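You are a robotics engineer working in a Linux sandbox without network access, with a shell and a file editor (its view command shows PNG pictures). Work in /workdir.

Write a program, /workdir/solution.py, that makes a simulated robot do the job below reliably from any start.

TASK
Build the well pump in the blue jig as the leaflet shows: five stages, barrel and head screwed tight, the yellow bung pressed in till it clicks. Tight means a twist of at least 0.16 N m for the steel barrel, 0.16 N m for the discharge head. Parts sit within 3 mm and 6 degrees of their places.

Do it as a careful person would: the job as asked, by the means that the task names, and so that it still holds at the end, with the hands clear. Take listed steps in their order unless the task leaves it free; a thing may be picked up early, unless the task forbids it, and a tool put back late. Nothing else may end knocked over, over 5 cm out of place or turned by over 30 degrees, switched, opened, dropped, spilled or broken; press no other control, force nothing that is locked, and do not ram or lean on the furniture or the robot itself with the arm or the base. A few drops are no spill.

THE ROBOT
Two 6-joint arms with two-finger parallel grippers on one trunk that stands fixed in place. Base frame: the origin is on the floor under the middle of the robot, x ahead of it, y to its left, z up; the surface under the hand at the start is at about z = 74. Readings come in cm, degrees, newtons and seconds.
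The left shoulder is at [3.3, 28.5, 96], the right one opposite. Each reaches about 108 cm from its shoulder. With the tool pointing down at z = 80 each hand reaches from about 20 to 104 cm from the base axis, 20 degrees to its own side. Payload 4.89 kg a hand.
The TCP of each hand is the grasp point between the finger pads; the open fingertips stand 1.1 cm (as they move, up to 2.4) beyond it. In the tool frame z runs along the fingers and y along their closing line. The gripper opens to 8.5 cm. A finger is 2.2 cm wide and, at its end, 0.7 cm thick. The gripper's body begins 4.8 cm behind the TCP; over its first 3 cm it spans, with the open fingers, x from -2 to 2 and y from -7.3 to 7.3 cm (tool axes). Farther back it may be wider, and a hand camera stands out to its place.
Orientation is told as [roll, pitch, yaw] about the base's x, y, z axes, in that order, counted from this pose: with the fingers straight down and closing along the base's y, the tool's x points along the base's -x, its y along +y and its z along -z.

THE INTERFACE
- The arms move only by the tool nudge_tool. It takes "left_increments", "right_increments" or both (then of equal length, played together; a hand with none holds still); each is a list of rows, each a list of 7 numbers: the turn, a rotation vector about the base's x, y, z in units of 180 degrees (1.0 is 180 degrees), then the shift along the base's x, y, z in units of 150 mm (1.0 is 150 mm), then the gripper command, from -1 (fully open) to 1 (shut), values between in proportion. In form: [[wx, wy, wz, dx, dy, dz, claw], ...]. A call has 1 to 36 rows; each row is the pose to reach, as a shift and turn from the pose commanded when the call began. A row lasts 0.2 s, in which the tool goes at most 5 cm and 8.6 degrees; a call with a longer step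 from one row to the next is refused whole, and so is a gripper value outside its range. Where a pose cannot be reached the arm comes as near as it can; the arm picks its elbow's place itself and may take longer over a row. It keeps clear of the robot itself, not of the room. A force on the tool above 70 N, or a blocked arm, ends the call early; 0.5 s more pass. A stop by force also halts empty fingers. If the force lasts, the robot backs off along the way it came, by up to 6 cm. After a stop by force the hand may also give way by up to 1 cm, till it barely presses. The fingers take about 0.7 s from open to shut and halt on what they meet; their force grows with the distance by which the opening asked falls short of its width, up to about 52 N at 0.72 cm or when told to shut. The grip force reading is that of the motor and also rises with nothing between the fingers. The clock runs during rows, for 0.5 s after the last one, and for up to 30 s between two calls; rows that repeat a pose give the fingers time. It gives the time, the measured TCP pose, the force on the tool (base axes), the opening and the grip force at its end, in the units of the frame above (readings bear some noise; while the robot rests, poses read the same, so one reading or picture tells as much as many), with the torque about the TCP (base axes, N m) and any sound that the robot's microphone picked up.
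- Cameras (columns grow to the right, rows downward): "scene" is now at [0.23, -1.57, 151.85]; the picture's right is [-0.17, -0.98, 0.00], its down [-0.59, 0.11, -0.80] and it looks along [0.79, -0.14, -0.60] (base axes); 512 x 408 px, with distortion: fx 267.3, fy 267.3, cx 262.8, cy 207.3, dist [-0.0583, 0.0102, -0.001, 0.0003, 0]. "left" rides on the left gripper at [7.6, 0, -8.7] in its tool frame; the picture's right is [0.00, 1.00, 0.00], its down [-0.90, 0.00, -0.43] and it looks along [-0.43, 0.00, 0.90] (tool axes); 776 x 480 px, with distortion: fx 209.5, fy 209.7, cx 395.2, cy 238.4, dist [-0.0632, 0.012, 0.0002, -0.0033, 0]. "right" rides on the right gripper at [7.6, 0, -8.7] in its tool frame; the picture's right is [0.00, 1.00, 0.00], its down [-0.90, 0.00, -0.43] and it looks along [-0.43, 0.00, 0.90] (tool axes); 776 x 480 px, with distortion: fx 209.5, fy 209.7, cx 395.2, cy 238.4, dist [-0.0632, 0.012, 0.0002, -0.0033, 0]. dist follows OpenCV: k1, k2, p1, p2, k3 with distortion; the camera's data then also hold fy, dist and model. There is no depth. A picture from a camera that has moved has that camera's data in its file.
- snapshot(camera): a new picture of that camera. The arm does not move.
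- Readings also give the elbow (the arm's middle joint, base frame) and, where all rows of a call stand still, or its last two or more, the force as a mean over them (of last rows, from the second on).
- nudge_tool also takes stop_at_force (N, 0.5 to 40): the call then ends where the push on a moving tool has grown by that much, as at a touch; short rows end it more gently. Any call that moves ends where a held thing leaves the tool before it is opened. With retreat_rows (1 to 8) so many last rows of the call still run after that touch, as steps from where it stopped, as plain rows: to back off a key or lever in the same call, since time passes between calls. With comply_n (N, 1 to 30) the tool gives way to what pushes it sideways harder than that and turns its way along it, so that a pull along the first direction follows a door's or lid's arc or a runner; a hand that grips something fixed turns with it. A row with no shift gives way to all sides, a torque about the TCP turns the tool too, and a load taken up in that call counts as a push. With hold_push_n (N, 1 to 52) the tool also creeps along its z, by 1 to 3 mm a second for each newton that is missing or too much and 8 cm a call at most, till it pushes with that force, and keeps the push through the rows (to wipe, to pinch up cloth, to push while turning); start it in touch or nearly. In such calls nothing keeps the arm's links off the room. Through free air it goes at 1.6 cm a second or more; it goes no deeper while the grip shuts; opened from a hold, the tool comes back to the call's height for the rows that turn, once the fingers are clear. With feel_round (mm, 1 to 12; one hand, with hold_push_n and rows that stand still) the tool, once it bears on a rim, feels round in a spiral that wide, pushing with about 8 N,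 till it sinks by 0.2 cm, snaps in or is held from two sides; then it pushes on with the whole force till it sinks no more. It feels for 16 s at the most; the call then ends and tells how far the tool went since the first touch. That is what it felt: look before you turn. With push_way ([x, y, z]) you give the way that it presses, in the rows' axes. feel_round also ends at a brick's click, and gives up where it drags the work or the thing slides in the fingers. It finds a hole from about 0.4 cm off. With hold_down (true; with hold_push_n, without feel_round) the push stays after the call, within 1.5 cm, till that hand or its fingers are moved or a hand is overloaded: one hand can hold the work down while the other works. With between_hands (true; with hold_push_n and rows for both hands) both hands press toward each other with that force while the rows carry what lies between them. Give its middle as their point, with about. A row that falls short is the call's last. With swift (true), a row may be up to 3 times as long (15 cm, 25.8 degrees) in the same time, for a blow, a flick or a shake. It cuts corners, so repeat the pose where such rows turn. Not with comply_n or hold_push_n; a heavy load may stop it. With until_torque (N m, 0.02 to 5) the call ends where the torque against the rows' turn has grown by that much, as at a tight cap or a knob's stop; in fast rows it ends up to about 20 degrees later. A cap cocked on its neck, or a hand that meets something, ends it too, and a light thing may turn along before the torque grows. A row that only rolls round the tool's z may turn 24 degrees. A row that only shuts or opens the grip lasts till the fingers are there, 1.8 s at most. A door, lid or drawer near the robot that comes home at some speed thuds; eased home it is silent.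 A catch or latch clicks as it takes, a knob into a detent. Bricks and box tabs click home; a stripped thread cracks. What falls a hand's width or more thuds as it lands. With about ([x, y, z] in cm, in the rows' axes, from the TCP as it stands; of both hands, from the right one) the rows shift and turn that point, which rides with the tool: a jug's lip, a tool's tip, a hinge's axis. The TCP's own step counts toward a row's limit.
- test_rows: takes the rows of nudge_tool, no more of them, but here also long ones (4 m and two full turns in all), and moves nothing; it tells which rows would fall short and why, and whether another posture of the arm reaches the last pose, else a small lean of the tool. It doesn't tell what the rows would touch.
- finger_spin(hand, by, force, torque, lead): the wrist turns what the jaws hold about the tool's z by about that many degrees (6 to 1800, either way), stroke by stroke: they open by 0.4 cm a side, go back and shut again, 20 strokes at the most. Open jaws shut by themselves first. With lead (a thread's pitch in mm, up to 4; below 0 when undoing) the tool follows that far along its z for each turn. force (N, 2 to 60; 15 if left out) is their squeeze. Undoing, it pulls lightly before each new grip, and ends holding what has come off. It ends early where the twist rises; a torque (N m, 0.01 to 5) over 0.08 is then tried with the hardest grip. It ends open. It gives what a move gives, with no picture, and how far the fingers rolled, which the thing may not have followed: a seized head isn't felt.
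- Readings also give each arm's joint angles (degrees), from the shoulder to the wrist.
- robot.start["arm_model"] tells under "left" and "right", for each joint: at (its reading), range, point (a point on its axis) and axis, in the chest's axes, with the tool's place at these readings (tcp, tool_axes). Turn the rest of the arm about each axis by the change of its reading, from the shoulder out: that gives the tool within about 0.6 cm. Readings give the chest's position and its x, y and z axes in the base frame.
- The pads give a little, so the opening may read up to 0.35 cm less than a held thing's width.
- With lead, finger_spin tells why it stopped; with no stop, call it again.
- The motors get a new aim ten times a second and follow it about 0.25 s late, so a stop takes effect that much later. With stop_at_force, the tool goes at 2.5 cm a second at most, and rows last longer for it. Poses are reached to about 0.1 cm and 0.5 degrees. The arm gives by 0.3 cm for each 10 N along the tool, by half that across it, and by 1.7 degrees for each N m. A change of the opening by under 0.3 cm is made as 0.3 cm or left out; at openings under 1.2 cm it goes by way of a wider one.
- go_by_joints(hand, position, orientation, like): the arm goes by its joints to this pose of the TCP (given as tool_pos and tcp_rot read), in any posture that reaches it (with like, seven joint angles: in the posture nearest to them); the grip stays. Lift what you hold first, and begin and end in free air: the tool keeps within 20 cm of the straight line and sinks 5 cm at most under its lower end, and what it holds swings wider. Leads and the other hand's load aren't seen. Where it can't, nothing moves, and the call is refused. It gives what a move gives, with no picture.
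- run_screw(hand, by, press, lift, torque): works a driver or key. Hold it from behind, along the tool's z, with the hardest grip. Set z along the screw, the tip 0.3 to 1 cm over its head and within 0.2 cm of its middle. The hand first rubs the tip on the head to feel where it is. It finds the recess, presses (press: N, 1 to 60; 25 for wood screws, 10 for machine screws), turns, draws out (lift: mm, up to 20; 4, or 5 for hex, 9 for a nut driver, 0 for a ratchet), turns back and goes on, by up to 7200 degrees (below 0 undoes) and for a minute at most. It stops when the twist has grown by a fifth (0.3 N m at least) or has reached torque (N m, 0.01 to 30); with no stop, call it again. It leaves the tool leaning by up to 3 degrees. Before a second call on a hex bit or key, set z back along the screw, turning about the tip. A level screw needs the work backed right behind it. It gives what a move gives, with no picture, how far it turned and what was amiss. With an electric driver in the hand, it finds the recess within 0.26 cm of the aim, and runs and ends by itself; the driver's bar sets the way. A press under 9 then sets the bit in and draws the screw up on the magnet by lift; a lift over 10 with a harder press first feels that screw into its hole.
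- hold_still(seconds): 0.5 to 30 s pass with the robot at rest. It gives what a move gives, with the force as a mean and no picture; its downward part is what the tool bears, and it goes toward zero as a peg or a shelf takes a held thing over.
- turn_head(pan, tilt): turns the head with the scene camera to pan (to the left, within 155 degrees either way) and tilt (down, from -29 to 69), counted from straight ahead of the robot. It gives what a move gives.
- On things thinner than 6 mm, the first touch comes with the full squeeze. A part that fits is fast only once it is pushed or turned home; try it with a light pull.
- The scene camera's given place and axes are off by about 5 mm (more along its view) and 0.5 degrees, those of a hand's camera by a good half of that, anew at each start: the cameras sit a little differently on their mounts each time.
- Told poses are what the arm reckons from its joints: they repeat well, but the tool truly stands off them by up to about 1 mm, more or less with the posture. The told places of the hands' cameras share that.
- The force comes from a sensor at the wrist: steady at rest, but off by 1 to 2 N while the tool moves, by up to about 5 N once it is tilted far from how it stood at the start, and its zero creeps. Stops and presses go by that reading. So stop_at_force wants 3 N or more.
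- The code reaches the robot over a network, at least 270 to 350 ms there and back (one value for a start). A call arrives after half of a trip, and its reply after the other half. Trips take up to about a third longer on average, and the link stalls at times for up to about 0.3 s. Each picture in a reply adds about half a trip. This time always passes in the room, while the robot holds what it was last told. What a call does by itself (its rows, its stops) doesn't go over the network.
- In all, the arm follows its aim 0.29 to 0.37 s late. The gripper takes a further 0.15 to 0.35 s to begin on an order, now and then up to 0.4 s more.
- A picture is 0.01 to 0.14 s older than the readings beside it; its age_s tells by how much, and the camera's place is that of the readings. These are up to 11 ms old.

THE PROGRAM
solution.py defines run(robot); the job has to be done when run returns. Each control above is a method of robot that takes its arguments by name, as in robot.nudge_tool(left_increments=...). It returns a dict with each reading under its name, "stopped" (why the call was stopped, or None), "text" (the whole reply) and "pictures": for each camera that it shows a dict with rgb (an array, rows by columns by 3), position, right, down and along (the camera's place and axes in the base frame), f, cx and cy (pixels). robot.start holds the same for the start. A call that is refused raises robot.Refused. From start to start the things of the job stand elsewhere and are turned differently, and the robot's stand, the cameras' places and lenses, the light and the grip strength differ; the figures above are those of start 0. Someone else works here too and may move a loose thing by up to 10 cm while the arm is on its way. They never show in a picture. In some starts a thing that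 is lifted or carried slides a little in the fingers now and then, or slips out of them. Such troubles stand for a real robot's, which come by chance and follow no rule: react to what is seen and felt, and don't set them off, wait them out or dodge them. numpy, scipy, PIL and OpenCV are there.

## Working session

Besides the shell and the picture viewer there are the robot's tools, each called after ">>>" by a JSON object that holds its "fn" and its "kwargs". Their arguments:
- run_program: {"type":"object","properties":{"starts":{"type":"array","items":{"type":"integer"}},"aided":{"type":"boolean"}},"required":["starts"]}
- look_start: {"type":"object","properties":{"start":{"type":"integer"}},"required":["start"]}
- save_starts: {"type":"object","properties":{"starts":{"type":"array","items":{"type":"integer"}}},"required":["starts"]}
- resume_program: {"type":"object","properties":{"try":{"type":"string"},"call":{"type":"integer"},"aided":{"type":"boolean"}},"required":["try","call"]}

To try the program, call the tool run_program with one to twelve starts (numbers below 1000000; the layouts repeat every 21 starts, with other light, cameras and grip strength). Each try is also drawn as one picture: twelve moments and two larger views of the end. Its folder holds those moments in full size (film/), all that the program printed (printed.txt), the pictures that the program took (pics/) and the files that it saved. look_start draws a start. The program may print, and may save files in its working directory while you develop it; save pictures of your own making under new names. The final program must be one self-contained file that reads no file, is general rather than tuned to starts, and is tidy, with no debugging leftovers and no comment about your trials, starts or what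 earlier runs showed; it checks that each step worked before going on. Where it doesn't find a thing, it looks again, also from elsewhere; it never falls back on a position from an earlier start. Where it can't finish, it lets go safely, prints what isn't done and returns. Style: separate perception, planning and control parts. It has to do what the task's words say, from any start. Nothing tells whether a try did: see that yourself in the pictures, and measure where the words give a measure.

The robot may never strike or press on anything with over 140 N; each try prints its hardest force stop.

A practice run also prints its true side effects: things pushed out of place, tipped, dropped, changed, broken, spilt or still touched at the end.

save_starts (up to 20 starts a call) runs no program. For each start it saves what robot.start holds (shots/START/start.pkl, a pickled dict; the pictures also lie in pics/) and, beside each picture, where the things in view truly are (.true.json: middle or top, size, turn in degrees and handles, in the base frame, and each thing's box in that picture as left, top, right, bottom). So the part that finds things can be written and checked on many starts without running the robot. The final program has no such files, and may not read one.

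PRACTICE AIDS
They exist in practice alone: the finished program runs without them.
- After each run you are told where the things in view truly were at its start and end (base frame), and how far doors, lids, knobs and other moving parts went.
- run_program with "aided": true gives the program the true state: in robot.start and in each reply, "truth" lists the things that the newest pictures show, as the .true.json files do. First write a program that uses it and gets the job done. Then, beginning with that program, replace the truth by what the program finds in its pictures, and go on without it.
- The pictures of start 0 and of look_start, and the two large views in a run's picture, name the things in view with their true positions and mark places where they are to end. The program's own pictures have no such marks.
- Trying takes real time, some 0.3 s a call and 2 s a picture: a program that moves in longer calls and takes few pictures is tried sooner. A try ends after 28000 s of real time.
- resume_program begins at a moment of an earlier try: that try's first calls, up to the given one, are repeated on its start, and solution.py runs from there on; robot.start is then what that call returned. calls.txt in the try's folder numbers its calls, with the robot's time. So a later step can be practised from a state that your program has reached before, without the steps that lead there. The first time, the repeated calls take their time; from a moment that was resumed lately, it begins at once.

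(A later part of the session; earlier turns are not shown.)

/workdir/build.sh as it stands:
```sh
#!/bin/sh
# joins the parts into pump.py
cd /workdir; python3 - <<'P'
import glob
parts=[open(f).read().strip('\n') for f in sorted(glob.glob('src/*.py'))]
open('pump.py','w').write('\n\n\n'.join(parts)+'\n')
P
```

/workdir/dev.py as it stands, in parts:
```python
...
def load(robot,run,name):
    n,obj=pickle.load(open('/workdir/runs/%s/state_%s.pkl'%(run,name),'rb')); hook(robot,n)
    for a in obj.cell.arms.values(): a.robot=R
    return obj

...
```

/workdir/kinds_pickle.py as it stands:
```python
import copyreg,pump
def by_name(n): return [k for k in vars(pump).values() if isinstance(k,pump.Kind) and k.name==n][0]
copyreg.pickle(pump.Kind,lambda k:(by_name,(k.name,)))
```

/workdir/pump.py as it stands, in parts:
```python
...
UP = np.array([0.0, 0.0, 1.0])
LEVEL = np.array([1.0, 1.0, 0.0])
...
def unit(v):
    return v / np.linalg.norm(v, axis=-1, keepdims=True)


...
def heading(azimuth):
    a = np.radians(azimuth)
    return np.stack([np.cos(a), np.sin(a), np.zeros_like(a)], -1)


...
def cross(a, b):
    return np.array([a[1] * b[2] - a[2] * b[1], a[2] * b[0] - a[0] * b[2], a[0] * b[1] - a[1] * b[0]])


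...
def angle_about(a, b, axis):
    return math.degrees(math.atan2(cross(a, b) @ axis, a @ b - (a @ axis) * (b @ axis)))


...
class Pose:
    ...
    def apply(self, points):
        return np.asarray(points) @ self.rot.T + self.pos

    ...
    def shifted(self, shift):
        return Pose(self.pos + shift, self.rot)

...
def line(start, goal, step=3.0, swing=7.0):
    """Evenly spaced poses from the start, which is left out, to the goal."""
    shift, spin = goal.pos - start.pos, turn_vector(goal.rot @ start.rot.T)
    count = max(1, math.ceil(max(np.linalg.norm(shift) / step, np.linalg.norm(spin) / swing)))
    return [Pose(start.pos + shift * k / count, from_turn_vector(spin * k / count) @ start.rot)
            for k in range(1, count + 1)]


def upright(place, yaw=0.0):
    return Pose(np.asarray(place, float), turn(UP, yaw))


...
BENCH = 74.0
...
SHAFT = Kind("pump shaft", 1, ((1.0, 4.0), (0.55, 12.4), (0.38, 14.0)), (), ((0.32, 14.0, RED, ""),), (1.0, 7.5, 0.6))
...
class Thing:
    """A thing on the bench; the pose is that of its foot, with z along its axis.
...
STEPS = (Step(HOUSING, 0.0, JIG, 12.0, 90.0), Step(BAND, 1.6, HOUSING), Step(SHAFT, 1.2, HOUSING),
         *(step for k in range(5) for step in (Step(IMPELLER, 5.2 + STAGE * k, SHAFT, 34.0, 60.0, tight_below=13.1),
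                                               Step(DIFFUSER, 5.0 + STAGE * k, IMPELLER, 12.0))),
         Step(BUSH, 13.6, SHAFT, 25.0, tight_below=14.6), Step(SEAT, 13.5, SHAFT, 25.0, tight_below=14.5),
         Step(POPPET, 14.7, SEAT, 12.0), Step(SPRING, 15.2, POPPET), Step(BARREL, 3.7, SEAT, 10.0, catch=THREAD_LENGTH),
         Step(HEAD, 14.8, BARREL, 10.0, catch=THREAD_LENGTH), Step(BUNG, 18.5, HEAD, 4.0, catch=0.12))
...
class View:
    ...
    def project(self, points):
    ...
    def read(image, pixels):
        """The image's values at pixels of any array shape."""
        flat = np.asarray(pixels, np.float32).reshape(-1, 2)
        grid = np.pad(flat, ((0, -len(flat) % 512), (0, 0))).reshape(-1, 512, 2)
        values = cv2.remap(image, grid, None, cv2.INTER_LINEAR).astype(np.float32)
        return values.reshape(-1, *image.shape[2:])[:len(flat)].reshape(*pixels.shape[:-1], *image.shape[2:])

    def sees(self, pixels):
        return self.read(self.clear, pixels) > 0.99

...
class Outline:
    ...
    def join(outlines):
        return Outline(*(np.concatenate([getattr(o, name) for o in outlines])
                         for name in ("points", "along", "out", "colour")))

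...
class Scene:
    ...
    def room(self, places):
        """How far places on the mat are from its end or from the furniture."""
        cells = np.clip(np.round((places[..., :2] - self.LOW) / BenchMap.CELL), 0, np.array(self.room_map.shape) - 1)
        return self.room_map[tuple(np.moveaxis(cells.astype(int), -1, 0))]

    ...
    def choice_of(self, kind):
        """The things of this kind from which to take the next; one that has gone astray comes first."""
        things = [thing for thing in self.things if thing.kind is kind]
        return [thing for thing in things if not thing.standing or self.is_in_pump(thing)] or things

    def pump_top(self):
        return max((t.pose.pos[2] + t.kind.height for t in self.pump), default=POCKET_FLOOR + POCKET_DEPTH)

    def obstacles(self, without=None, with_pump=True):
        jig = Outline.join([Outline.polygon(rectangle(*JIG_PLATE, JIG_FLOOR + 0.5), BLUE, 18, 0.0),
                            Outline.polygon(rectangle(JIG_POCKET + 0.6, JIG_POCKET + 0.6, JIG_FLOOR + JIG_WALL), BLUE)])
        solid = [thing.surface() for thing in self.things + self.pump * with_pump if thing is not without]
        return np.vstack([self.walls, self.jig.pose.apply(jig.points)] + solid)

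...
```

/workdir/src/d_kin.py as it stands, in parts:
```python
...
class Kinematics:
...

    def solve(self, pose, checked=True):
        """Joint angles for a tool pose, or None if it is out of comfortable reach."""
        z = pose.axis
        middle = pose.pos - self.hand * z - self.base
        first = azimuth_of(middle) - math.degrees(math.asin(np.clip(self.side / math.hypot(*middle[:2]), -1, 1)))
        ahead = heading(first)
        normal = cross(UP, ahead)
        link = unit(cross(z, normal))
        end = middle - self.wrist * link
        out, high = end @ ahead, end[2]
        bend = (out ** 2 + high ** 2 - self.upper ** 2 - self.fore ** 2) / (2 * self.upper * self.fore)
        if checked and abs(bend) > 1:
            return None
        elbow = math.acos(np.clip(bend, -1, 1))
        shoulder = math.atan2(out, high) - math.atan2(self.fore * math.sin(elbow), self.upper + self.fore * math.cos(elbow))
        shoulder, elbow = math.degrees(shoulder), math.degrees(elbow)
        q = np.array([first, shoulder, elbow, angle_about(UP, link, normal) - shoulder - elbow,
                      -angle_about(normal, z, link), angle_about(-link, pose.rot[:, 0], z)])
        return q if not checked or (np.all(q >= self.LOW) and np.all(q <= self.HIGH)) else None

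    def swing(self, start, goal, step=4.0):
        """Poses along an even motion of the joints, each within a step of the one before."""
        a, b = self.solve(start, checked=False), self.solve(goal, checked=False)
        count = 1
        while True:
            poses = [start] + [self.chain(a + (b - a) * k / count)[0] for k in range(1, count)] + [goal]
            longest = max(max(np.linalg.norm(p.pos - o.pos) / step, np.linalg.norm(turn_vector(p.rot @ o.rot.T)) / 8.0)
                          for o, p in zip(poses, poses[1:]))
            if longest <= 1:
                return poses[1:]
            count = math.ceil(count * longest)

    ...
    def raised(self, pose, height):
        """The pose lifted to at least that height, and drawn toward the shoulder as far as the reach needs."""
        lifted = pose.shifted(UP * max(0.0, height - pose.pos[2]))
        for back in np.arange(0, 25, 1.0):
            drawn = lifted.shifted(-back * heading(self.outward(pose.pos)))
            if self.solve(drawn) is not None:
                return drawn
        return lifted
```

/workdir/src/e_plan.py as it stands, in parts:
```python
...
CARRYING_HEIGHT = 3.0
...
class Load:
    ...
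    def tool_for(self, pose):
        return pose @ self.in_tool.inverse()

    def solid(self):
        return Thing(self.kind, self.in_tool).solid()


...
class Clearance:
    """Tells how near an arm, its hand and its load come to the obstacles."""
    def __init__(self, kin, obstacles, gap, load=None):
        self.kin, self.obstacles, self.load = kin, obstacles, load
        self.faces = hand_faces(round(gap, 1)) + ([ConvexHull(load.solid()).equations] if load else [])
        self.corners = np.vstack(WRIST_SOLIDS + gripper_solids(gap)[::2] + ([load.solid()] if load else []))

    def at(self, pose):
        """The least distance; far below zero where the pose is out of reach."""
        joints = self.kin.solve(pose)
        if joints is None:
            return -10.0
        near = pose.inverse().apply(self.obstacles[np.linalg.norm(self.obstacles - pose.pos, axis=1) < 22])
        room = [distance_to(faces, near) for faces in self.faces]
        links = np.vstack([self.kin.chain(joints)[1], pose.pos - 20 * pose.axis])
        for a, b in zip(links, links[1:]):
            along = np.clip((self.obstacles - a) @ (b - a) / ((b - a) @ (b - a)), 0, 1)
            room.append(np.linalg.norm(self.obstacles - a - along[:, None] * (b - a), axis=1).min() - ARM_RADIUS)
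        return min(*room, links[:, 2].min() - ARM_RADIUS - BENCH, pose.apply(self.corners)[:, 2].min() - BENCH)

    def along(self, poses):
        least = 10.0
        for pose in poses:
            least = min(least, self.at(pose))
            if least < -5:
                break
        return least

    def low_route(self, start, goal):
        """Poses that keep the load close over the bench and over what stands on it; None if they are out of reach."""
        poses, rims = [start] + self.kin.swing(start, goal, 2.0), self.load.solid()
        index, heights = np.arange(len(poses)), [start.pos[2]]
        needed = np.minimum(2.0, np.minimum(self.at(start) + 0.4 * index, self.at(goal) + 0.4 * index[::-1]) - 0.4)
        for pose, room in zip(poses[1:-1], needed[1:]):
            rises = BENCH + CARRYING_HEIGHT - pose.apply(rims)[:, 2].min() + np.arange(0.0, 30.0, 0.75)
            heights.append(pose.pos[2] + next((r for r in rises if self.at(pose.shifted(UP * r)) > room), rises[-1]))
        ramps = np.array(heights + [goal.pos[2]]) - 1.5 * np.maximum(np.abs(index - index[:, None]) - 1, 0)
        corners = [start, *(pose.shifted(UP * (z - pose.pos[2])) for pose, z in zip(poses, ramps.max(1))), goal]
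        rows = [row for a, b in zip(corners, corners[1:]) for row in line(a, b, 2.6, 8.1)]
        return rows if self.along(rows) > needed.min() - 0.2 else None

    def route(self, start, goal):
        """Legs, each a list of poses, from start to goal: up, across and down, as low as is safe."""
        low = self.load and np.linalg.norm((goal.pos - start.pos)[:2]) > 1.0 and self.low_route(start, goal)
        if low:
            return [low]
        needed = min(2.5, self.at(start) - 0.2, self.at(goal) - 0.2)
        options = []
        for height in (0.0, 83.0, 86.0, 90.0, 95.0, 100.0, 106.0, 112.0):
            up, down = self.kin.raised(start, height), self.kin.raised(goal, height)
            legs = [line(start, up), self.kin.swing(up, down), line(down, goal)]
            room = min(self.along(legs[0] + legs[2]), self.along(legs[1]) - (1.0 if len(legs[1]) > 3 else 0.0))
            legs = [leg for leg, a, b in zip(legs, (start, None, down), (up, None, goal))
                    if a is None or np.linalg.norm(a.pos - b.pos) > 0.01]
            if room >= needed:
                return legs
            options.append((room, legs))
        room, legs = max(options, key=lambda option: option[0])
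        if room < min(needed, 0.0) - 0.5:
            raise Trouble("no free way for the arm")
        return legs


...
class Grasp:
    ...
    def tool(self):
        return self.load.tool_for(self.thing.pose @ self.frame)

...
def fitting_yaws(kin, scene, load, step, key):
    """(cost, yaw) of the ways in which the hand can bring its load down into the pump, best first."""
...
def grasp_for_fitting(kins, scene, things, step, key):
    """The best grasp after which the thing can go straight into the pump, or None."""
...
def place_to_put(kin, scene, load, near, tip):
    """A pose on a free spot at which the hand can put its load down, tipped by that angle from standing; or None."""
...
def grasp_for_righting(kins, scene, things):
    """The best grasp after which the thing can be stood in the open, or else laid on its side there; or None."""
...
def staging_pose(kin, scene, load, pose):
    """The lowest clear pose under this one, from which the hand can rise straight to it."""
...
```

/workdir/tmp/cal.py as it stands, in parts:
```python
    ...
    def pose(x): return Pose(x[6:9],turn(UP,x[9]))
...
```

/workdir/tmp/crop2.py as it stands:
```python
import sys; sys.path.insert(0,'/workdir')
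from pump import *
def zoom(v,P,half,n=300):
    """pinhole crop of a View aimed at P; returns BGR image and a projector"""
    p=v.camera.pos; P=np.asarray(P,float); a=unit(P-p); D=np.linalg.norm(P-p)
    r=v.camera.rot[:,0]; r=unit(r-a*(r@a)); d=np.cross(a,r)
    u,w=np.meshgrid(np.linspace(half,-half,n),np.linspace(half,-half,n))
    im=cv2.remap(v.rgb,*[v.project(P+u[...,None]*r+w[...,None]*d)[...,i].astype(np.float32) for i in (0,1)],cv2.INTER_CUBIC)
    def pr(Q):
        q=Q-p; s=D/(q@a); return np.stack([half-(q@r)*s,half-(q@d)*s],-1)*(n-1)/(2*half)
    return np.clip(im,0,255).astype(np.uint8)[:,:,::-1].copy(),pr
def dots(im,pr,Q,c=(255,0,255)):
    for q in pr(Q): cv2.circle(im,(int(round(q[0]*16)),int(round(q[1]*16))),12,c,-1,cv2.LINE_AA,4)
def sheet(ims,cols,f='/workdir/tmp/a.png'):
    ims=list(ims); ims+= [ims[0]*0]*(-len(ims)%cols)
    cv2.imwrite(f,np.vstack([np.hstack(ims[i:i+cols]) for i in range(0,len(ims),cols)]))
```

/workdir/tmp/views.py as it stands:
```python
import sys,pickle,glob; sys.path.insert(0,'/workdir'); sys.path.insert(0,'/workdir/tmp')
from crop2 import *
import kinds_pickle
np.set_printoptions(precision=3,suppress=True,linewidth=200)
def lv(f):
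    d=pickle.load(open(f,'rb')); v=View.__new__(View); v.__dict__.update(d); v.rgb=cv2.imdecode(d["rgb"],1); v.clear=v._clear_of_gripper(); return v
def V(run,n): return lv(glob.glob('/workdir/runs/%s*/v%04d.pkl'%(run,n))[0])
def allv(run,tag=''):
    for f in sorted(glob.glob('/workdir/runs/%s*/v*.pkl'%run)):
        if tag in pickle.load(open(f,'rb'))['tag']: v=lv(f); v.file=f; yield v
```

```bash
cd /workdir; grep -n "solve(" src/* | grep -v robust; python3 - <<'P'
p='src/d_kin.py'; s=open(p).read()
s=s.replace('''    def solve(self, pose, checked=True):
        """Joint angles for a tool pose, or None if it is out of comfortable reach."""''','''    def solve(self, pose):
        """Joint angles for a tool pose; where it is too far off, those of the stretched arm."""''')
s=s.replace('''        if checked and abs(bend) > 1:
            return None
''','')
s=s.replace('''        q = np.array([first, shoulder, elbow, angle_about(UP, link, normal) - shoulder - elbow,
                      -angle_about(normal, z, link), angle_about(-link, pose.rot[:, 0], z)])
        return q if not checked or (np.all(q >= self.LOW) and np.all(q <= self.HIGH)) else None
''','''        return np.array([first, shoulder, elbow, angle_about(UP, link, normal) - shoulder - elbow,
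                         -angle_about(normal, z, link), angle_about(-link, pose.rot[:, 0], z)])

    def strain(self, q):
        """By how many degrees the joints are out of their comfortable ranges."""
        return max(0.0, *(self.LOW - q), *(q - self.HIGH))
''')
s=s.replace("self.solve(start, checked=False), self.solve(goal, checked=False)","self.solve(start), self.solve(goal)")
s=s.replace("if self.solve(drawn) is not None:","if not self.strain(self.solve(drawn)):")
open(p,'w').write(s)
p='src/e_plan.py'; s=open(p).read()
s=s.replace('''        self.kin, self.obstacles, self.load = kin, obstacles, load
''','''        self.kin, self.obstacles, self.load = kin, obstacles, load
        self.most_strain = 0.0
''')
s=s.replace('''        if joints is None:
            return -10.0''','''        if self.kin.strain(joints) > self.most_strain:
            return -10.0''')
s=s.replace('''        low = self.load and np.linalg''','''        self.most_strain = 1.0 + max(self.kin.strain(self.kin.solve(pose)) for pose in (start, goal))
        low = self.load and np.linalg''')
open(p,'w').write(s)
P
./build.sh; cat > tmp/t43.py <<'P'
import sys,time; sys.path.insert(0,'/workdir/tmp')
from views import *
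for run in sys.argv[1:]:
    n,b=pickle.load(open('/workdir/runs/%s/state_b0.pkl'%run,'rb')); sc=b.scene; kins=b.cell.kins
    for i,step in enumerate(STEPS):
        kind=step.kind; things=sc.choice_of(kind)
        def carry(kin,load,start,goal,tag):
            t=time.time(); c=Clearance(kin,sc.obstacles(),load.width,load); legs=c.route(start,goal); rows=sum(legs,[])
            h=[p.apply(load.solid())[:,2].min()-74 for p in rows]
            print(run[-4:],i,kind.name[-8:],tag,len(legs),len(rows),'room %.1f'%c.along(rows),'h',' '.join('%.0f'%x for x in h),'%.1fs'%(time.time()-t))
        g=grasp_for_fitting(kins,sc,[t for t in things if t.standing],step,sc.jig.pose.yaw)
        if g is None:
            g=grasp_for_righting(kins,sc,things); sc.things.remove(g.thing); p=place_to_put(kins[g.hand],sc,g.load,g.thing.middle,0)
            carry(kins[g.hand],g.load,g.tool.shifted(UP*2.5),g.load.tool_for(p).shifted(UP*3),'put')
            sc.things.append(Thing(kind,p)); g=grasp_for_fitting(kins,sc,sc.things[-1:],step,sc.jig.pose.yaw)
        sc.things.remove(g.thing); kin=kins[g.hand]; load=g.load
        yaw=fitting_yaws(kin,sc,load,step,sc.jig.pose.yaw)[0][1]
        guide=upright(sc.jig.pose.pos*LEVEL+UP*(sc.pump_top()+1),yaw); beside=load.tool_for(guide.shifted(-heading(yaw+load.way)*10))
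        carry(kin,load,g.tool.shifted(UP*(4 if kind is SHAFT else 2.5)),staging_pose(kin,sc,load,beside),'fit')
        sc.pump.append(Thing(kind,upright(sc.jig.pose.pos*LEVEL+UP*(75+step.seat))))
P
python3 tmp/t43.py 019_start24 020_start44
```

```text
src/c1_view.py:155:        x -= np.linalg.solve(normal, jacobian.T @ (weight * r) + (x - middle) / np.square(sigma))
src/d_kin.py:44:    def solve(self, pose, checked=True):
src/d_kin.py:66:        a, b = self.solve(start, checked=False), self.solve(goal, checked=False)
src/d_kin.py:89:            if self.solve(drawn) is not None:
src/e_plan.py:59:        joints = self.kin.solve(pose)
rt24 0  housing fit 1 8 room 1.4 h 4 4 4 4 4 4 3 3 0.1s
rt24 1 ner band fit 1 12 room 2.2 h 3 3 3 4 4 4 5 7 7 7 7 7 0.1s
rt24 2 mp shaft fit 1 12 room 1.5 h 5 5 5 5 5 4 5 5 5 5 4 4 0.1s
rt24 3 impeller fit 1 12 room 2.4 h 3 3 5 6 8 8 8 8 8 8 7 7 0.2s
rt24 4 diffuser fit 1 21 room 2.1 h 3 3 3 3 3 3 3 4 4 5 4 5 7 7 7 8 8 8 8 8 7 0.2s
rt24 5 impeller fit 1 21 room 2.1 h 3 3 3 4 4 5 5 5 5 4 4 4 4 3 3 4 4 5 5 5 5 0.2s
rt24 6 diffuser fit 1 13 room 2.4 h 3 3 4 5 7 7 7 7 8 8 8 8 7 0.2s
rt24 7 impeller fit 1 14 room 2.5 h 3 3 3 3 3 3 3 3 4 4 4 5 5 5 0.1s
rt24 8 diffuser fit 1 11 room 2.2 h 4 4 5 5 5 4 5 5 5 5 5 0.1s
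rt24 9 impeller fit 1 4 room 2.5 h 4 4 4 4 0.0s
rt24 10 diffuser fit 1 17 room 2.0 h 3 5 5 5 5 5 5 4 6 7 8 8 8 8 8 8 7 0.2s
rt24 11 impeller fit 1 35 room 1.4 h 3 3 3 3 3 3 3 3 4 4 4 5 5 5 5 5 5 5 5 5 4 5 4 4 3 3 3 3 3 4 4 4 5 5 5 0.5s
rt24 12 diffuser fit 1 12 room 2.5 h 3 4 5 7 8 8 8 8 8 8 8 7 0.2s
rt24 13 nze bush fit 1 8 room 2.3 h 3 3 4 4 4 4 4 3 0.1s
rt24 14 lve seat fit 1 10 room 2.1 h 5 5 5 5 4 5 5 5 5 5 0.2s
rt24 15 e poppet fit 1 6 room 2.6 h 3 3 4 4 4 4 0.1s
rt24 16 e spring fit 1 14 room 2.1 h 3 3 5 5 4 4 3 3 3 3 3 4 4 4 0.1sTraceback (most recent call last):
  File "/workdir/tmp/t43.py", line 14, in <module>
    carry(kins[g.hand],g.load,g.tool.shifted(UP*2.5),g.load.tool_for(p).shifted(UP*3),'put')
                                                     ~~~~~~~~~~~~~~~^^^
  File "/workdir/pump.py", line 1133, in tool_for
    return pose @ self.in_tool.inverse()
           ~~~~~^~~~~~~~~~~~~~~~~~~~~~~~
TypeError: unsupported operand type(s) for @: 'NoneType' and 'Pose'
```

```bash
cd /workdir; sed -i 's/^    for i,step in enumerate(STEPS):/    sc.choice_of(BARREL)[0].either_way=True\n&/' tmp/t43.py; python3 tmp/t43.py 019_start24 020_start44 020_start45 | cut -c1-200 | grep -v "impeller\|diffuser"
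```

```text
rt24 0  housing fit 1 8 room 1.4 h 4 4 4 4 4 4 3 3 0.1s
rt24 1 ner band fit 1 12 room 2.2 h 3 3 3 4 4 4 5 7 7 7 7 7 0.1s
rt24 2 mp shaft fit 1 12 room 1.5 h 5 5 5 5 5 4 5 5 5 5 4 4 0.1s
rt24 13 nze bush fit 1 8 room 2.3 h 3 3 4 4 4 4 4 3 0.1s
rt24 14 lve seat fit 1 10 room 2.1 h 5 5 5 5 4 5 5 5 5 5 0.1s
rt24 15 e poppet fit 1 6 room 2.6 h 3 3 4 4 4 4 0.1s
rt24 16 e spring fit 1 14 room 2.1 h 3 3 5 5 4 4 3 3 3 3 3 4 4 4 0.1s
rt24 17 l barrel put 1 29 room 2.1 h 3 3 3 3 3 3 3 3 3 3 3 3 3 3 3 3 3 3 3 3 3 3 3 3 3 3 3 3 3 0.1s
rt24 17 l barrel fit 1 16 room 2.5 h 3 3 3 3 3 3 3 4 5 7 7 7 7 7 7 7 0.2s
rt24 18 rge head fit 1 5 room 2.5 h 3 4 4 4 4 0.1s
rt24 19 low bung fit 1 23 room 2.8 h 3 3 3 3 3 3 3 3 3 3 3 3 3 3 3 3 3 3 3 3 4 4 4 0.2s
rt44 0  housing fit 1 8 room 1.0 h 3 3 4 4 4 3 3 3 0.1s
rt44 1 ner band fit 1 7 room 2.4 h 4 5 4 5 5 5 4 0.1s
rt44 2 mp shaft fit 1 12 room 1.5 h 5 5 5 5 5 4 3 3 3 4 4 4 0.1s
rt44 13 nze bush fit 1 23 room 2.2 h 3 3 3 3 3 3 4 5 5 6 6 6 6 6 6 5 4 3 3 3 4 4 4 0.2s
rt44 14 lve seat fit 1 14 room 2.7 h 3 3 3 3 3 3 3 3 3 3 3 4 4 4 0.1s
rt44 15 e poppet fit 1 12 room 3.0 h 3 3 3 3 3 3 3 3 3 4 4 4 0.1s
rt44 16 e spring fit 1 15 room 2.3 h 3 3 3 3 3 3 3 3 3 3 4 4 4 4 4 0.2s
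rt44 17 l barrel put 1 26 room 2.3 h 3 3 3 3 5 6 6 6 5 5 4 3 3 3 3 3 3 3 3 3 3 3 3 3 3 3 0.2s
rt44 17 l barrel fit 1 15 room 2.4 h 3 3 4 5 7 7 7 7 7 7 7 7 7 5 4 0.2s
rt44 18 rge head fit 1 7 room 2.6 h 3 3 3 4 4 4 4 0.1s
rt44 19 low bung fit 1 14 room 2.8 h 3 3 3 3 3 3 3 3 3 3 3 4 4 4 0.1s
rt45 0  housing fit 1 7 room 1.4 h 4 4 4 4 4 3 3 0.0s
rt45 1 ner band fit 1 12 room 2.2 h 3 3 3 4 4 4 5 7 7 7 7 7 0.1s
rt45 2 mp shaft fit 1 12 room 1.5 h 5 5 5 5 5 4 5 5 5 5 4 4 0.1s
rt45 13 nze bush fit 1 8 room 2.3 h 3 3 3 4 4 4 4 3 0.1s
rt45 14 lve seat fit 1 10 room 2.0 h 5 5 5 5 4 5 5 5 5 5 0.1s
rt45 15 e poppet fit 1 6 room 2.6 h 3 3 4 4 4 4 0.1s
rt45 16 e spring fit 1 14 room 2.0 h 3 4 5 5 4 4 3 3 3 3 3 4 4 4 0.1s
rt45 17 l barrel put 3 40 room 3.0 h 5 8 11 14 17 20 22 22 22 22 22 22 22 22 22 22 22 22 21 21 21 20 20 19 19 19 19 18 18 18 18 19 19 19 17 14 11 8 6 3 0.5s
rt45 17 l barrel fit 1 17 room 2.5 h 3 3 3 3 3 3 3 4 5 7 7 7 7 7 7 7 7 0.2s
rt45 18 rge head fit 1 5 room 2.5 h 3 4 4 4 4 0.1s
rt45 19 low bung fit 1 23 room 2.8 h 3 3 3 3 3 3 3 3 3 3 3 3 3 3 3 3 3 3 3 3 4 4 4 0.1s
```

```bash
cd /workdir; cat > tmp/t44.py <<'P'
import sys,time; sys.path.insert(0,'/workdir/tmp')
from views import *
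for run in sys.argv[1:]:
    n,b=pickle.load(open('/workdir/runs/%s/state_b0.pkl'%run,'rb')); sc=b.scene; kins=b.cell.kins
    sc.things=[t for t in sc.things if t.kind in (BARREL,HEAD,BUNG,STAND)]
    sc.pump=[Thing(s.kind,upright(sc.jig.pose.pos*LEVEL+UP*(75+s.seat))) for s in STEPS[:17]]
    things=sc.choice_of(BARREL); things[0].either_way=True
    g=grasp_for_righting(kins,sc,things); sc.things.remove(g.thing); p=place_to_put(kins[g.hand],sc,g.load,g.thing.middle,0)
    kin=kins[g.hand]; load=g.load; start,goal=g.tool.shifted(UP*2.5),g.load.tool_for(p).shifted(UP*3)
    c=Clearance(kin,sc.obstacles(),load.width,load); legs=c.route(start,goal); rows=sum(legs,[])
    print(run,g.hand,g.thing.middle,p.pos,kin.solve(start).round(),kin.solve(goal).round(),len(legs),len(rows),'maxh %.0f'%max(p.apply(load.solid())[:,2].min()-74 for p in rows))
    if len(legs)>1:
        for q in kin.swing(start,goal,2.0):
            low=77-q.apply(load.solid())[:,2].min()
            print(q.pos.round(),kin.solve(q.shifted(UP*low)).round(),[round(c.at(q.shifted(UP*(low+r))),1) for r in (0,2,4,8,12,16)])
P
python3 tmp/t44.py 020_start4{2,3,4,5,6,7,8,9} 020_start5{0,1} | cut -c1-200
```

```text
020_start42 right [ 93.139 -27.081  77.   ] [ 90. -28.  74.] [  9.  69.  37. -19. 120.  84.] [-13.  57.  83. -88.  40. 136.] 1 19 maxh 4
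020_start43 right [ 87.629 -29.037  77.   ] [ 86. -30.  74.] [  8.  68.  35.  -1. 118. 115.] [-15.  53.  92. -92.  39. 134.] 1 22 maxh 4
020_start44 right [98.274 -5.416 77.   ] [ 82. -32.  74.] [  9.  73.  35. -41.  71. -37.] [-18.  49. 100. -95.  38. 132.] 1 26 maxh 6
020_start45 right [105.687 -34.109  77.   ] [ 94. -34.  74.] [-10.  79.  21. -28.  63. -77.] [-16.  60.  76. -85.  40. 137.] 3 40 maxh 22
[105. -35.  80.] [-10.  78.  23. -30.  62. -69.] [np.float64(3.0), np.float64(3.2), np.float64(3.3), np.float64(3.2), -10.0, -10.0]
[105. -35.  80.] [-10.  77.  25. -32.  61. -61.] [np.float64(3.0), np.float64(3.0), np.float64(3.0), np.float64(3.0), np.float64(3.2), -10.0]
[105. -35.  80.] [-11.  76.  27. -34.  61. -53.] [np.float64(2.4), np.float64(2.5), np.float64(2.5), np.float64(2.5), np.float64(2.4), -10.0]
[105. -35.  80.] [-11.  75.  29. -36.  60. -45.] [np.float64(2.2), np.float64(2.1), np.float64(2.2), np.float64(2.1), np.float64(2.2), np.float64(2.2)]
[105. -35.  80.] [-11.  75.  31. -38.  59. -37.] [np.float64(1.9), np.float64(1.9), np.float64(1.9), np.float64(1.9), np.float64(1.9), np.float64(1.9)]
[105. -35.  80.] [-11.  74.  33. -40.  58. -29.] [np.float64(1.9), np.float64(1.9), np.float64(2.0), np.float64(1.9), np.float64(1.9), np.float64(2.0)]
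[105. -35.  80.] [-12.  73.  35. -42.  57. -21.] [np.float64(1.9), np.float64(1.9), np.float64(2.0), np.float64(1.9), np.float64(1.9), np.float64(2.0)]
[104. -35.  80.] [-12.  73.  37. -45.  56. -13.] [np.float64(2.3), np.float64(2.3), np.float64(2.2), np.float64(2.3), np.float64(2.3), np.float64(2.2)]
[104. -35.  81.] [-12.  72.  39. -47.  56.  -5.] [np.float64(2.8), np.float64(2.8), np.float64(2.8), np.float64(2.8), np.float64(2.8), np.float64(2.8)]
[104. -35.  81.] [-12.  72.  41. -49.  55.   2.] [np.float64(3.0), np.float64(3.6), np.float64(3.6), np.float64(3.6), np.float64(3.5), np.float64(3.6)]
[103. -35.  81.] [-13.  71.  43. -51.  54.  10.] [np.float64(3.0), np.float64(3.9), np.float64(3.9), np.float64(3.9), np.float64(3.9), np.float64(4.0)]
[103. -35.  81.] [-13.  70.  45. -53.  53.  18.] [np.float64(3.0), np.float64(3.9), np.float64(4.0), np.float64(3.9), np.float64(3.9), np.float64(4.2)]
[103. -35.  81.] [-13.  69.  47. -55.  52.  26.] [np.float64(3.0), np.float64(3.9), np.float64(4.0), np.float64(3.9), np.float64(3.8), np.float64(4.0)]
[102. -35.  81.] [-13.  68.  49. -57.  51.  34.] [np.float64(3.0), np.float64(4.0), np.float64(3.9), np.float64(4.0), np.float64(4.0), np.float64(3.9)]
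[102. -35.  81.] [-13.  67.  51. -59.  51.  42.] [np.float64(3.0), np.float64(4.1), np.float64(4.1), np.float64(4.1), np.float64(4.1), np.float64(4.1)]
[101. -35.  81.] [-14.  66.  53. -61.  50.  50.] [np.float64(3.0), np.float64(4.4), np.float64(4.3), np.float64(4.4), np.float64(4.3), np.float64(4.3)]
[101. -35.  82.] [-14.  65.  56. -63.  49.  58.] [np.float64(3.0), np.float64(4.8), np.float64(4.6), np.float64(4.8), np.float64(4.6), np.float64(4.6)]
[100. -35.  82.] [-14.  65.  58. -65.  48.  66.] [np.float64(3.0), np.float64(5.0), np.float64(5.3), np.float64(5.2), np.float64(5.2), np.float64(5.3)]
[100. -35.  82.] [-14.  64.  60. -67.  47.  74.] [np.float64(3.0), np.float64(5.0), np.float64(5.9), np.float64(5.7), np.float64(5.9), np.float64(5.9)]
[ 99. -35.  82.] [-15.  63.  62. -69.  46.  82.] [np.float64(3.0), np.float64(5.0), np.float64(6.6), np.float64(6.6), np.float64(6.7), np.float64(6.6)]
[ 98. -35.  82.] [-15.  62.  64. -71.  46.  90.] [np.float64(3.0), np.float64(5.0), np.float64(7.0), np.float64(7.6), np.float64(7.4), np.float64(7.4)]
[ 98. -35.  83.] [-15.  62.  66. -73.  45.  98.] [np.float64(3.0), np.float64(5.0), np.float64(7.0), np.float64(8.6), np.float64(8.6), np.float64(8.5)]
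[ 97. -35.  83.] [-15.  61.  68. -75.  44. 106.] [np.float64(3.0), np.float64(5.0), np.float64(7.0), np.float64(9.6), np.float64(9.7), np.float64(9.8)]
[ 96. -35.  83.] [-16.  61.  70. -78.  43. 114.] [np.float64(3.0), np.float64(5.0), np.float64(7.0), np.float64(10.0), np.float64(10.0), np.float64(10.0)]
[ 95. -35.  83.] [-16.  60.  72. -80.  42. 122.] [np.float64(3.0), np.float64(5.0), np.float64(7.0), np.float64(10.0), np.float64(10.0), np.float64(10.0)]
[ 94. -35.  84.] [-16.  60.  74. -82.  41. 129.] [np.float64(3.0), np.float64(5.0), np.float64(7.0), np.float64(10.0), np.float64(10.0), np.float64(10.0)]
[ 94. -34.  84.] [-16.  60.  76. -85.  40. 137.] [np.float64(3.0), np.float64(5.0), np.float64(7.0), np.float64(10.0), np.float64(10.0), np.float64(10.0)]
020_start46 right [ 72.084 -28.285  77.   ] [ 72. -28.  74.] [  4.  53.  60.   4. 101. 160.] [ -18.   42.  117. -100.   36.  126.] 1 22 maxh 3
020_start47 right [ 78.76  -43.974  77.   ] [ 82. -50.  74.] [ -7.  61.  45.  11. 104. 155.] [-32.  49. 101. -95.  38. 132.] 1 21 maxh 4
020_start48 right [ 73.81  -58.092  77.   ] [ 72. -50.  74.] [-20.  39. 107. -83. 103.  23.] [ -37.   42.  119. -100.   35.  125.] 1 19 maxh 3
020_start49 right [ 97.395 -34.626  77.   ] [ 94. -32.  74.] [  3.  66.  48. -43. 114.  49.] [-15.  60.  75. -85.  41. 137.] 1 19 maxh 3
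020_start50 right [ 78.216 -17.706  77.   ] [ 78. -20.  74.] [ 12.  45.  95. -78. 101.  20.] [ -9.  48. 103. -96.  38. 132.] 1 20 maxh 3
020_start51 right [ 99.145 -34.813  77.   ] [ 94. -34.  74.] [  4.  76.  25. -21. 121.  93.] [-16.  60.  76. -85.  40. 137.] 1 19 maxh 4
```

```bash
cd /workdir; python3 - <<'P'
p='src/e_plan.py'; s=open(p).read()
a=s.index("    def low_route("); b=s.index("    def route(")
s=s[:a]+'''    def carrying_height(self, pose, needed):
        """The least height of the tool, over the same place, at which it has about the needed room."""
        lowest = pose.shifted(UP * (BENCH + CARRYING_HEIGHT - pose.apply(self.load.solid())[:, 2].min()))
        costs = []
        for rise in np.arange(0.0, 30.0, 0.75):
            lack = max(needed - self.at(lowest.shifted(UP * rise)), 0.0)
            costs.append((rise + 20.0 * lack, lowest.pos[2] + rise))
            if not lack:
                break
        return min(costs)[1]

    def low_route(self, start, goal):
        """Poses that keep the load close over the bench and over what stands on it, or None if they are not clear."""
        poses = [start] + self.kin.swing(start, goal, 2.0)
        index = np.arange(len(poses))
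        needed = np.minimum(2.0, np.minimum(self.at(start) + 0.4 * index, self.at(goal) + 0.4 * index[::-1]) - 0.4)
        heights = np.array([start.pos[2], *map(self.carrying_height, poses[1:-1], needed[1:]), goal.pos[2]])
        ramped = np.max(heights - 1.5 * np.maximum(np.abs(index - index[:, None]) - 1, 0), 1)
        corners = [start, *(pose.shifted(UP * (z - pose.pos[2])) for pose, z in zip(poses, ramped)), goal]
        rows = [row for a, b in zip(corners, corners[1:]) for row in line(a, b, 2.6, 8.1)]
        return rows if self.along(rows) > min(needed.min(), 0.8) else None

'''+s[b:]
open(p,'w').write(s)
P
./build.sh; python3 tmp/t44.py 020_start4{2,3,4,5,6,7,8,9} 020_start5{0,1} | cut -c1-200; python3 tmp/t43.py 020_start4{2,3,6,7,8,9} 020_start5{0,1} | awk '{m=0; for(i=1;i<=NF;i++) if($i=="h") k=i; for(i=k+1;i<NF;i++) if($i+0>m) m=$i+0; if(m>9 || $(k-4)!=1) print}' | cut -c1-200
```

```text
020_start42 right [ 93.139 -27.081  77.   ] [ 90. -28.  74.] [  9.  69.  37. -19. 120.  84.] [-13.  57.  83. -88.  40. 136.] 1 19 maxh 4
020_start43 right [ 87.629 -29.037  77.   ] [ 86. -30.  74.] [  8.  68.  35.  -1. 118. 115.] [-15.  53.  92. -92.  39. 134.] 1 22 maxh 4
020_start44 right [98.274 -5.416 77.   ] [ 82. -32.  74.] [  9.  73.  35. -41.  71. -37.] [-18.  49. 100. -95.  38. 132.] 1 26 maxh 6
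020_start45 right [105.687 -34.109  77.   ] [ 94. -34.  74.] [-10.  79.  21. -28.  63. -77.] [-16.  60.  76. -85.  40. 137.] 1 29 maxh 4
020_start46 right [ 72.084 -28.285  77.   ] [ 72. -28.  74.] [  4.  53.  60.   4. 101. 160.] [ -18.   42.  117. -100.   36.  126.] 1 22 maxh 3
020_start47 right [ 78.76  -43.974  77.   ] [ 82. -50.  74.] [ -7.  61.  45.  11. 104. 155.] [-32.  49. 101. -95.  38. 132.] 1 21 maxh 4
020_start48 right [ 73.81  -58.092  77.   ] [ 72. -50.  74.] [-20.  39. 107. -83. 103.  23.] [ -37.   42.  119. -100.   35.  125.] 1 19 maxh 3
020_start49 right [ 97.395 -34.626  77.   ] [ 94. -32.  74.] [  3.  66.  48. -43. 114.  49.] [-15.  60.  75. -85.  41. 137.] 1 19 maxh 3
020_start50 right [ 78.216 -17.706  77.   ] [ 78. -20.  74.] [ 12.  45.  95. -78. 101.  20.] [ -9.  48. 103. -96.  38. 132.] 1 20 maxh 3
020_start51 right [ 99.145 -34.813  77.   ] [ 94. -34.  74.] [  4.  76.  25. -21. 121.  93.] [-16.  60.  76. -85.  40. 137.] 1 19 maxh 4
rt46 8 diffuser fit 1 22 room 2.2 h 5 6 8 9 11 12 14 15 16 17 19 19 19 19 19 17 16 14 12 9 7 4 0.5s
rt47 0  housing fit 1 22 room 1.4 h 5 7 10 12 14 15 17 17 17 17 17 16 17 17 15 14 12 11 9 8 5 3 0.4s
rt47 12 diffuser fit 1 18 room 1.7 h 4 6 8 10 11 12 14 15 15 15 15 14 13 11 10 8 6 4 0.5s
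rt49 10 diffuser fit 1 15 room 1.9 h 3 4 5 7 8 10 11 11 11 11 11 10 8 7 4 0.3s
rt50 8 diffuser fit 1 19 room 2.0 h 4 5 7 7 7 7 7 7 9 10 12 12 12 12 12 11 9 7 4 0.4s
rt51 11 impeller fit 1 18 room 1.8 h 4 5 7 8 10 11 12 13 14 14 14 14 13 11 10 8 6 4 0.5s
```

```bash
cd /workdir; python3 - <<'P'
p='src/e_plan.py'; s=open(p).read()
a=s.index("    def low_route("); b=s.index("    def route(")
s=s[:a]+'''    def low_route(self, start, goal, bow):
        """Poses, on a way bowed sideways so far, that keep the load close over the bench and over what stands on it."""
        poses = [start] + self.kin.swing(start, goal, 2.0)
        index, aside = np.arange(len(poses)), cross(UP, unit((goal.pos - start.pos) * LEVEL))
        poses = [pose.shifted(aside * bow * math.sin(math.pi * k / index[-1])) for k, pose in enumerate(poses)]
        needed = np.minimum(2.0, np.minimum(self.at(start) + 0.4 * index, self.at(goal) + 0.4 * index[::-1]) - 0.4)
        heights = np.array([start.pos[2], *map(self.carrying_height, poses[1:-1], needed[1:]), goal.pos[2]])
        ramped = np.max(heights - 1.5 * np.maximum(np.abs(index - index[:, None]) - 1, 0), 1)
        corners = [start, *(pose.shifted(UP * (z - pose.pos[2])) for pose, z in zip(poses, ramped)), goal]
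        rows = [row for a, b in zip(corners, corners[1:]) for row in line(a, b, 2.6, 8.1)]
        return rows if self.along(rows) > min(needed.min(), 0.8) else None

    def lowest_route(self, start, goal):
        """The low route that goes round what is tall rather than over it, or None if none is clear."""
        options = []
        for bow in (0.0, 5.0, -5.0, 10.0, -10.0):
            rows = self.low_route(start, goal, bow)
            if rows:
                options.append((np.mean([row.pos[2] for row in rows]) + 0.25 * abs(bow), rows))
                if options[-1][0] < max(start.pos[2], goal.pos[2]) + 1.5:
                    break
        return min(options, key=lambda option: option[0])[1] if options else None

'''+s[b:]
s=s.replace("> 1.0 and self.low_route(start, goal)","> 1.0 and self.lowest_route(start, goal)")
open(p,'w').write(s)
P
./build.sh; python3 tmp/t43.py 020_start4{2,3,6,7,8,9} 020_start5{0,1} | awk '{m=0; for(i=1;i<=NF;i++) if($i=="h") k=i; for(i=k+1;i<NF;i++) if($i+0>m) m=$i+0; if(m>8 || $(k-4)!=1) print}' | cut -c1-200
```

```text
rt42 11 impeller fit 1 16 room 1.8 h 3 4 4 4 5 6 7 7 8 9 9 9 9 8 8 8 0.3s
rt43 12 diffuser fit 1 24 room 1.9 h 4 6 8 8 8 9 9 9 9 9 9 9 9 9 8 8 7 5 4 3 3 4 4 4 1.2s
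rt47 11 impeller fit 1 22 room 2.1 h 4 5 7 8 9 9 9 7 6 5 5 5 4 5 5 5 5 5 5 4 4 4 0.3s
rt50 4 diffuser fit 1 20 room 2.2 h 3 3 3 5 5 7 8 8 8 9 9 9 9 9 8 8 7 8 8 8 0.3s
rt50 6 diffuser fit 1 17 room 2.2 h 4 5 7 8 8 9 9 9 9 9 8 8 8 7 8 8 8 0.3s
```

```bash
cd /workdir; python3 - <<'P'
import sys; sys.path.insert(0,'/workdir/tmp')
from views import *
f=sorted(glob.glob('runs/020_start44/search_*.pkl'))[0]
s,kind,place,n,k,truth=pickle.load(open(f,'rb'))
print(kind.name,place,n,k); 
for t in truth: print(t)
print(len(glob.glob('runs/020_*/search_*.pkl')))
P
grep -h "INJECTED\|SEARCH\|TRACE" runs/020_start44/log.txt | cut -c1-260 | head -30
```

```text
diffuser [82.141 -9.235 81.159] 1023 3
{'name': 'suction housing', 'centre': [84.2, 19.9, 76.6], 'size': [6.0, 6.0, 5.2], 'yaw': 41.0, 'tilt': 0, 'foot_top_z': [74.0, 79.2]}
{'name': 'strainer band', 'centre': [81.2, 9.5, 75.0], 'size': [6.0, 6.0, 2.0], 'yaw': -104.0, 'tilt': 0, 'foot_top_z': [74.0, 76.0]}
{'name': 'pump shaft', 'centre': [77.2, 1.4, 75.5], 'size': [2.0, 2.0, 14.0], 'yaw': -55.0, 'tilt': 99, 'foot_top_z': [73.1, 78.0]}
{'name': 'stage impeller', 'centre': [74.1, 15.6, 74.8], 'size': [4.4, 4.4, 1.6], 'yaw': -66.0, 'tilt': 0, 'foot_top_z': [74.0, 75.6]}
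{'name': 'stage diffuser', 'centre': [86.8, -25.4, 75.0], 'size': [5.5, 5.5, 2.0], 'yaw': -163.0, 'tilt': 0, 'foot_top_z': [74.0, 75.9]}
{'name': 'stage impeller', 'centre': [73.6, -5.7, 74.8], 'size': [4.4, 4.4, 1.6], 'yaw': 180.0, 'tilt': 0, 'foot_top_z': [74.0, 75.6]}
{'name': 'stage diffuser', 'centre': [81.6, -42.2, 75.0], 'size': [5.5, 5.5, 2.0], 'yaw': 23.0, 'tilt': 180, 'foot_top_z': [74.0, 75.9]}
{'name': 'stage impeller', 'centre': [94.8, 40.2, 74.8], 'size': [4.4, 4.4, 1.6], 'yaw': 85.0, 'tilt': 0, 'foot_top_z': [74.0, 75.6]}
{'name': 'stage diffuser', 'centre': [82.9, -11.0, 75.0], 'size': [5.5, 5.5, 2.0], 'yaw': -171.0, 'tilt': 180, 'foot_top_z': [74.0, 75.9]}
{'name': 'stage impeller', 'centre': [73.7, 38.6, 74.8], 'size': [4.4, 4.4, 1.6], 'yaw': 68.0, 'tilt': 180, 'foot_top_z': [74.0, 75.6]}
{'name': 'stage diffuser', 'centre': [89.8, -34.7, 75.0], 'size': [5.5, 5.5, 2.0], 'yaw': 97.0, 'tilt': 0, 'foot_top_z': [74.0, 75.9]}
{'name': 'stage impeller', 'centre': [83.9, 48.1, 74.8], 'size': [4.4, 4.4, 1.6], 'yaw': -74.0, 'tilt': 0, 'foot_top_z': [74.0, 75.6]}
{'name': 'stage diffuser', 'centre': [99.6, -25.6, 75.0], 'size': [5.5, 5.5, 2.0], 'yaw': -85.0, 'tilt': 0, 'foot_top_z': [74.0, 75.9]}
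{'name': 'bronze bush', 'centre': [79.9, 10.8, 74.7], 'size': [1.5, 1.5, 1.4], 'yaw': -41.0, 'tilt': 90, 'foot_top_z': [73.7, 75.7]}
{'name': 'valve seat', 'centre': [85.2, 10.3, 76.1], 'size': [5.5, 5.5, 2.0], 'yaw': -111.0, 'tilt': 27, 'foot_top_z': [73.5, 78.8]}
{'name': 'valve poppet', 'centre': [81.9, 9.0, 74.9], 'size': [4.0, 4.0, 1.9], 'yaw': 80.0, 'tilt': 0, 'foot_top_z': [74.0, 75.9]}
218
INJECTED suction housing [81.27  8.72 77.08] tilt 0
SEARCH 189 suction housing 1s [('suction housing', array([79.26, 11.4 , 76.6 ]), 0, 0, np.float64(0.75), True)] [([79.3, 11.5, 77.0], -158.0, 8, 73.9)]
TRACE 0 189 True [('suction housing', array([79.26, 11.4 , 76.6 ]), 0, 0, np.float64(0.75), True)] [([79.3, 11.5, 77.0], -158.0, 8, 73.9)]
INJECTED impeller [84.22  4.99 91.24] tilt 0
SEARCH 236 impeller 1s [('impeller', array([77.19, 10.48, 75.01]), 161, -157, np.float64(0.95), True)] [([77.3, 10.5, 74.9], 32.0, 173, 73.8)]
TRACE 3 236 True [('impeller', array([77.19, 10.48, 75.01]), 161, -157, np.float64(0.95), True)] [([77.3, 10.5, 74.9], 32.0, 173, 73.8)]
SEARCH 255 impeller 1s [('impeller', array([75.68, 12.28, 74.93]), 170, -152, np.float64(0.93), True)] [([75.7, 12.4, 74.8], 27.0, 180, 74.0)]
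SEARCH 281 impeller 1s [('impeller', array([72.22, 40.11, 76.22]), 88, -36, np.float64(0.8), True)] [([72.2, 40.1, 76.1], 53.0, 90, 73.0)]
INJECTED yellow bung [ 77.96 -15.39  79.5 ] tilt 0
SEARCH 325 yellow bung 0s [('yellow bung', array([ 73.52, -23.42,  75.  ]), 0, -146, 0.96, False)] []
TRACE 19 325 True [('yellow bung', array([ 73.52, -23.42,  75.  ]), 0, -146, 0.96, False)] []
INJECTED strainer band [82.24  9.22 81.2 ] tilt 0
SEARCH 355 strainer band 0s [('strainer band', array([81.36,  9.39, 75.  ]), 0, -79, 0.92, False)] [([81.4, 9.4, 75.0], -105.0, 0, 74.0)]
TRACE 1 355 True [('strainer band', array([81.36,  9.39, 75.  ]), 0, -79, 0.92, False)] [([81.4, 9.4, 75.0], -105.0, 0, 74.0)]
INJECTED pump shaft [84.43  3.72 81.26] tilt 0
SEARCH 391 pump shaft 1s [] [([84.5, 4.9, 82.0], -128.0, 0, 75.0)]
TRACE 2 391 False [] [([84.5, 4.9, 82.0], -128.0, 0, 75.0)]
INJECTED diffuser [83.75 -5.44 91.16] tilt 0
SEARCH 423 diffuser 1s [('diffuser', array([ 80.51, -18.71,  74.98]), 180, -90, np.float64(0.84), True)] [([80.5, -18.5, 76.0], 131.0, 24, 73.9)]
TRACE 4 423 True [('diffuser', array([ 80.51, -18.71,  74.98]), 180, -90, np.float64(0.84), True)] [([80.5, -18.5, 76.0], 131.0, 24, 73.9)]
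INJECTED steel barrel [83.58 -5.64 92.92] tilt 0
SEARCH 470 steel barrel 2s [('steel barrel', array([ 80.5 , -23.92,  77.02]), 90, 141, np.float64(0.76), True)] []
TRACE 17 470 True [('steel barrel', array([ 80.5 , -23.92,  77.02]), 90, 141, np.float64(0.76), True)] []
SEARCH 488 steel barrel 2s [('steel barrel', array([ 78.35, -21.05,  77.  ]), 90, 140, np.float64(0.85), True)] []
SEARCH 506 steel barrel 2s [('steel barrel', array([ 78.5, -21.3,  77. ]), 90, 140, np.float64(0.87), True)] []
SEARCH 524 steel barrel 2s [('steel barrel', array([ 78.47, -21.24,  77.  ]), 90, 140, np.float64(0.87), True)] []
SEARCH 542 steel barrel 3s [('steel barrel', array([ 78.55, -21.27,  76.98]), 90, -40, np.float64(0.86), True)] []
INJECTED valve poppet [82.2   9.24 88.93] tilt 0
SEARCH 591 valve poppet 1s [('valve poppet', array([73.89, 14.99, 75.31]), 4, 1, np.float64(0.73), True)] [([81.8, 9.1, 74.9], 74.0, 0, 74.0)]
TRACE 15 591 True [('valve poppet', array([73.89, 14.99, 75.31]), 4, 1, np.float64(0.73), True)] [([81.8, 9.1, 74.9], 74.0, 0, 74.0)]
```

```bash
cd /workdir; cat > tmp/t45.py <<'P'
import sys; sys.path.insert(0,'/workdir/tmp')
from views import *
import collections
# collect close views of upside-down and upright things, by truth
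KW={'housing':HOUSING,'impeller':IMPELLER,'diffuser':DIFFUSER,'seat':SEAT,'poppet':POPPET,'head':HEAD,'bung':BUNG}
out=collections.defaultdict(list)
for f in sorted(glob.glob('runs/020_*/v*.pkl')):
    d=pickle.load(open(f,'rb'))
    if not d['truth'] or d['load']: continue
    cam=d['camera']
    for t in d['truth']:
        k=[k for w,k in KW.items() if w in t['name']]
        if not k: continue
        c=np.array(t['centre']); to=cam.pos-c; D=np.linalg.norm(to)
        if abs(c[2]-74-k[0].height/2)<0.15 and (t['tilt']>177 or t['tilt']<2) and D<32 and to[2]/D>0.75:
            out[k[0].name,t['tilt']>90].append((f,c,D))
pickle.dump(dict(out),open('tmp/updown.pkl','wb'))
for k,v in sorted(out.items()): print(k,len(v),len({(f.split('/')[1],tuple(c.round())) for f,c,D in v}))
P
python3 tmp/t45.py
```

```text
('diffuser', False) 852 70
('diffuser', True) 142 12
('discharge head', False) 6 2
('impeller', False) 775 72
('impeller', True) 46 5
('suction housing', False) 322 20
('valve poppet', False) 170 15
('valve seat', False) 187 16
('valve seat', True) 9 1
```

```bash
cd /workdir; cat > tmp/t46.py <<'P'
import sys; sys.path.insert(0,'/workdir/tmp')
from views import *
out=pickle.load(open('tmp/updown.pkl','rb')); ims=[]
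for key in [('diffuser',False),('diffuser',True),('impeller',False),('impeller',True),('valve seat',False),('valve seat',True)]:
    seen=set(); n=0
    L=sorted(out[key],key=lambda e:e[2])
    for f,c,D in L:
        tag=(f.split('/')[1],tuple(c.round()))
        if tag in seen and len({(f.split('/')[1],tuple(c.round())) for f,c,D in L})>5: continue
        v=lv(f)
        if v.sees(v.project(c+heading(np.arange(0,360,30.))*2.5)).mean()<0.95: continue
        seen.add(tag); im,pr=zoom(v,c,3.8,200); cv2.putText(im,'%s %d D%.0f'%(key[0][-5:],key[1],D),(2,12),0,0.4,(0,255,255)); ims.append(im); n+=1
        if n==6: break
    ims+=[ims[0]*0]*(6-n)
sheet(ims,6)
P
python3 tmp/t46.py
```

```text
(no output)
```

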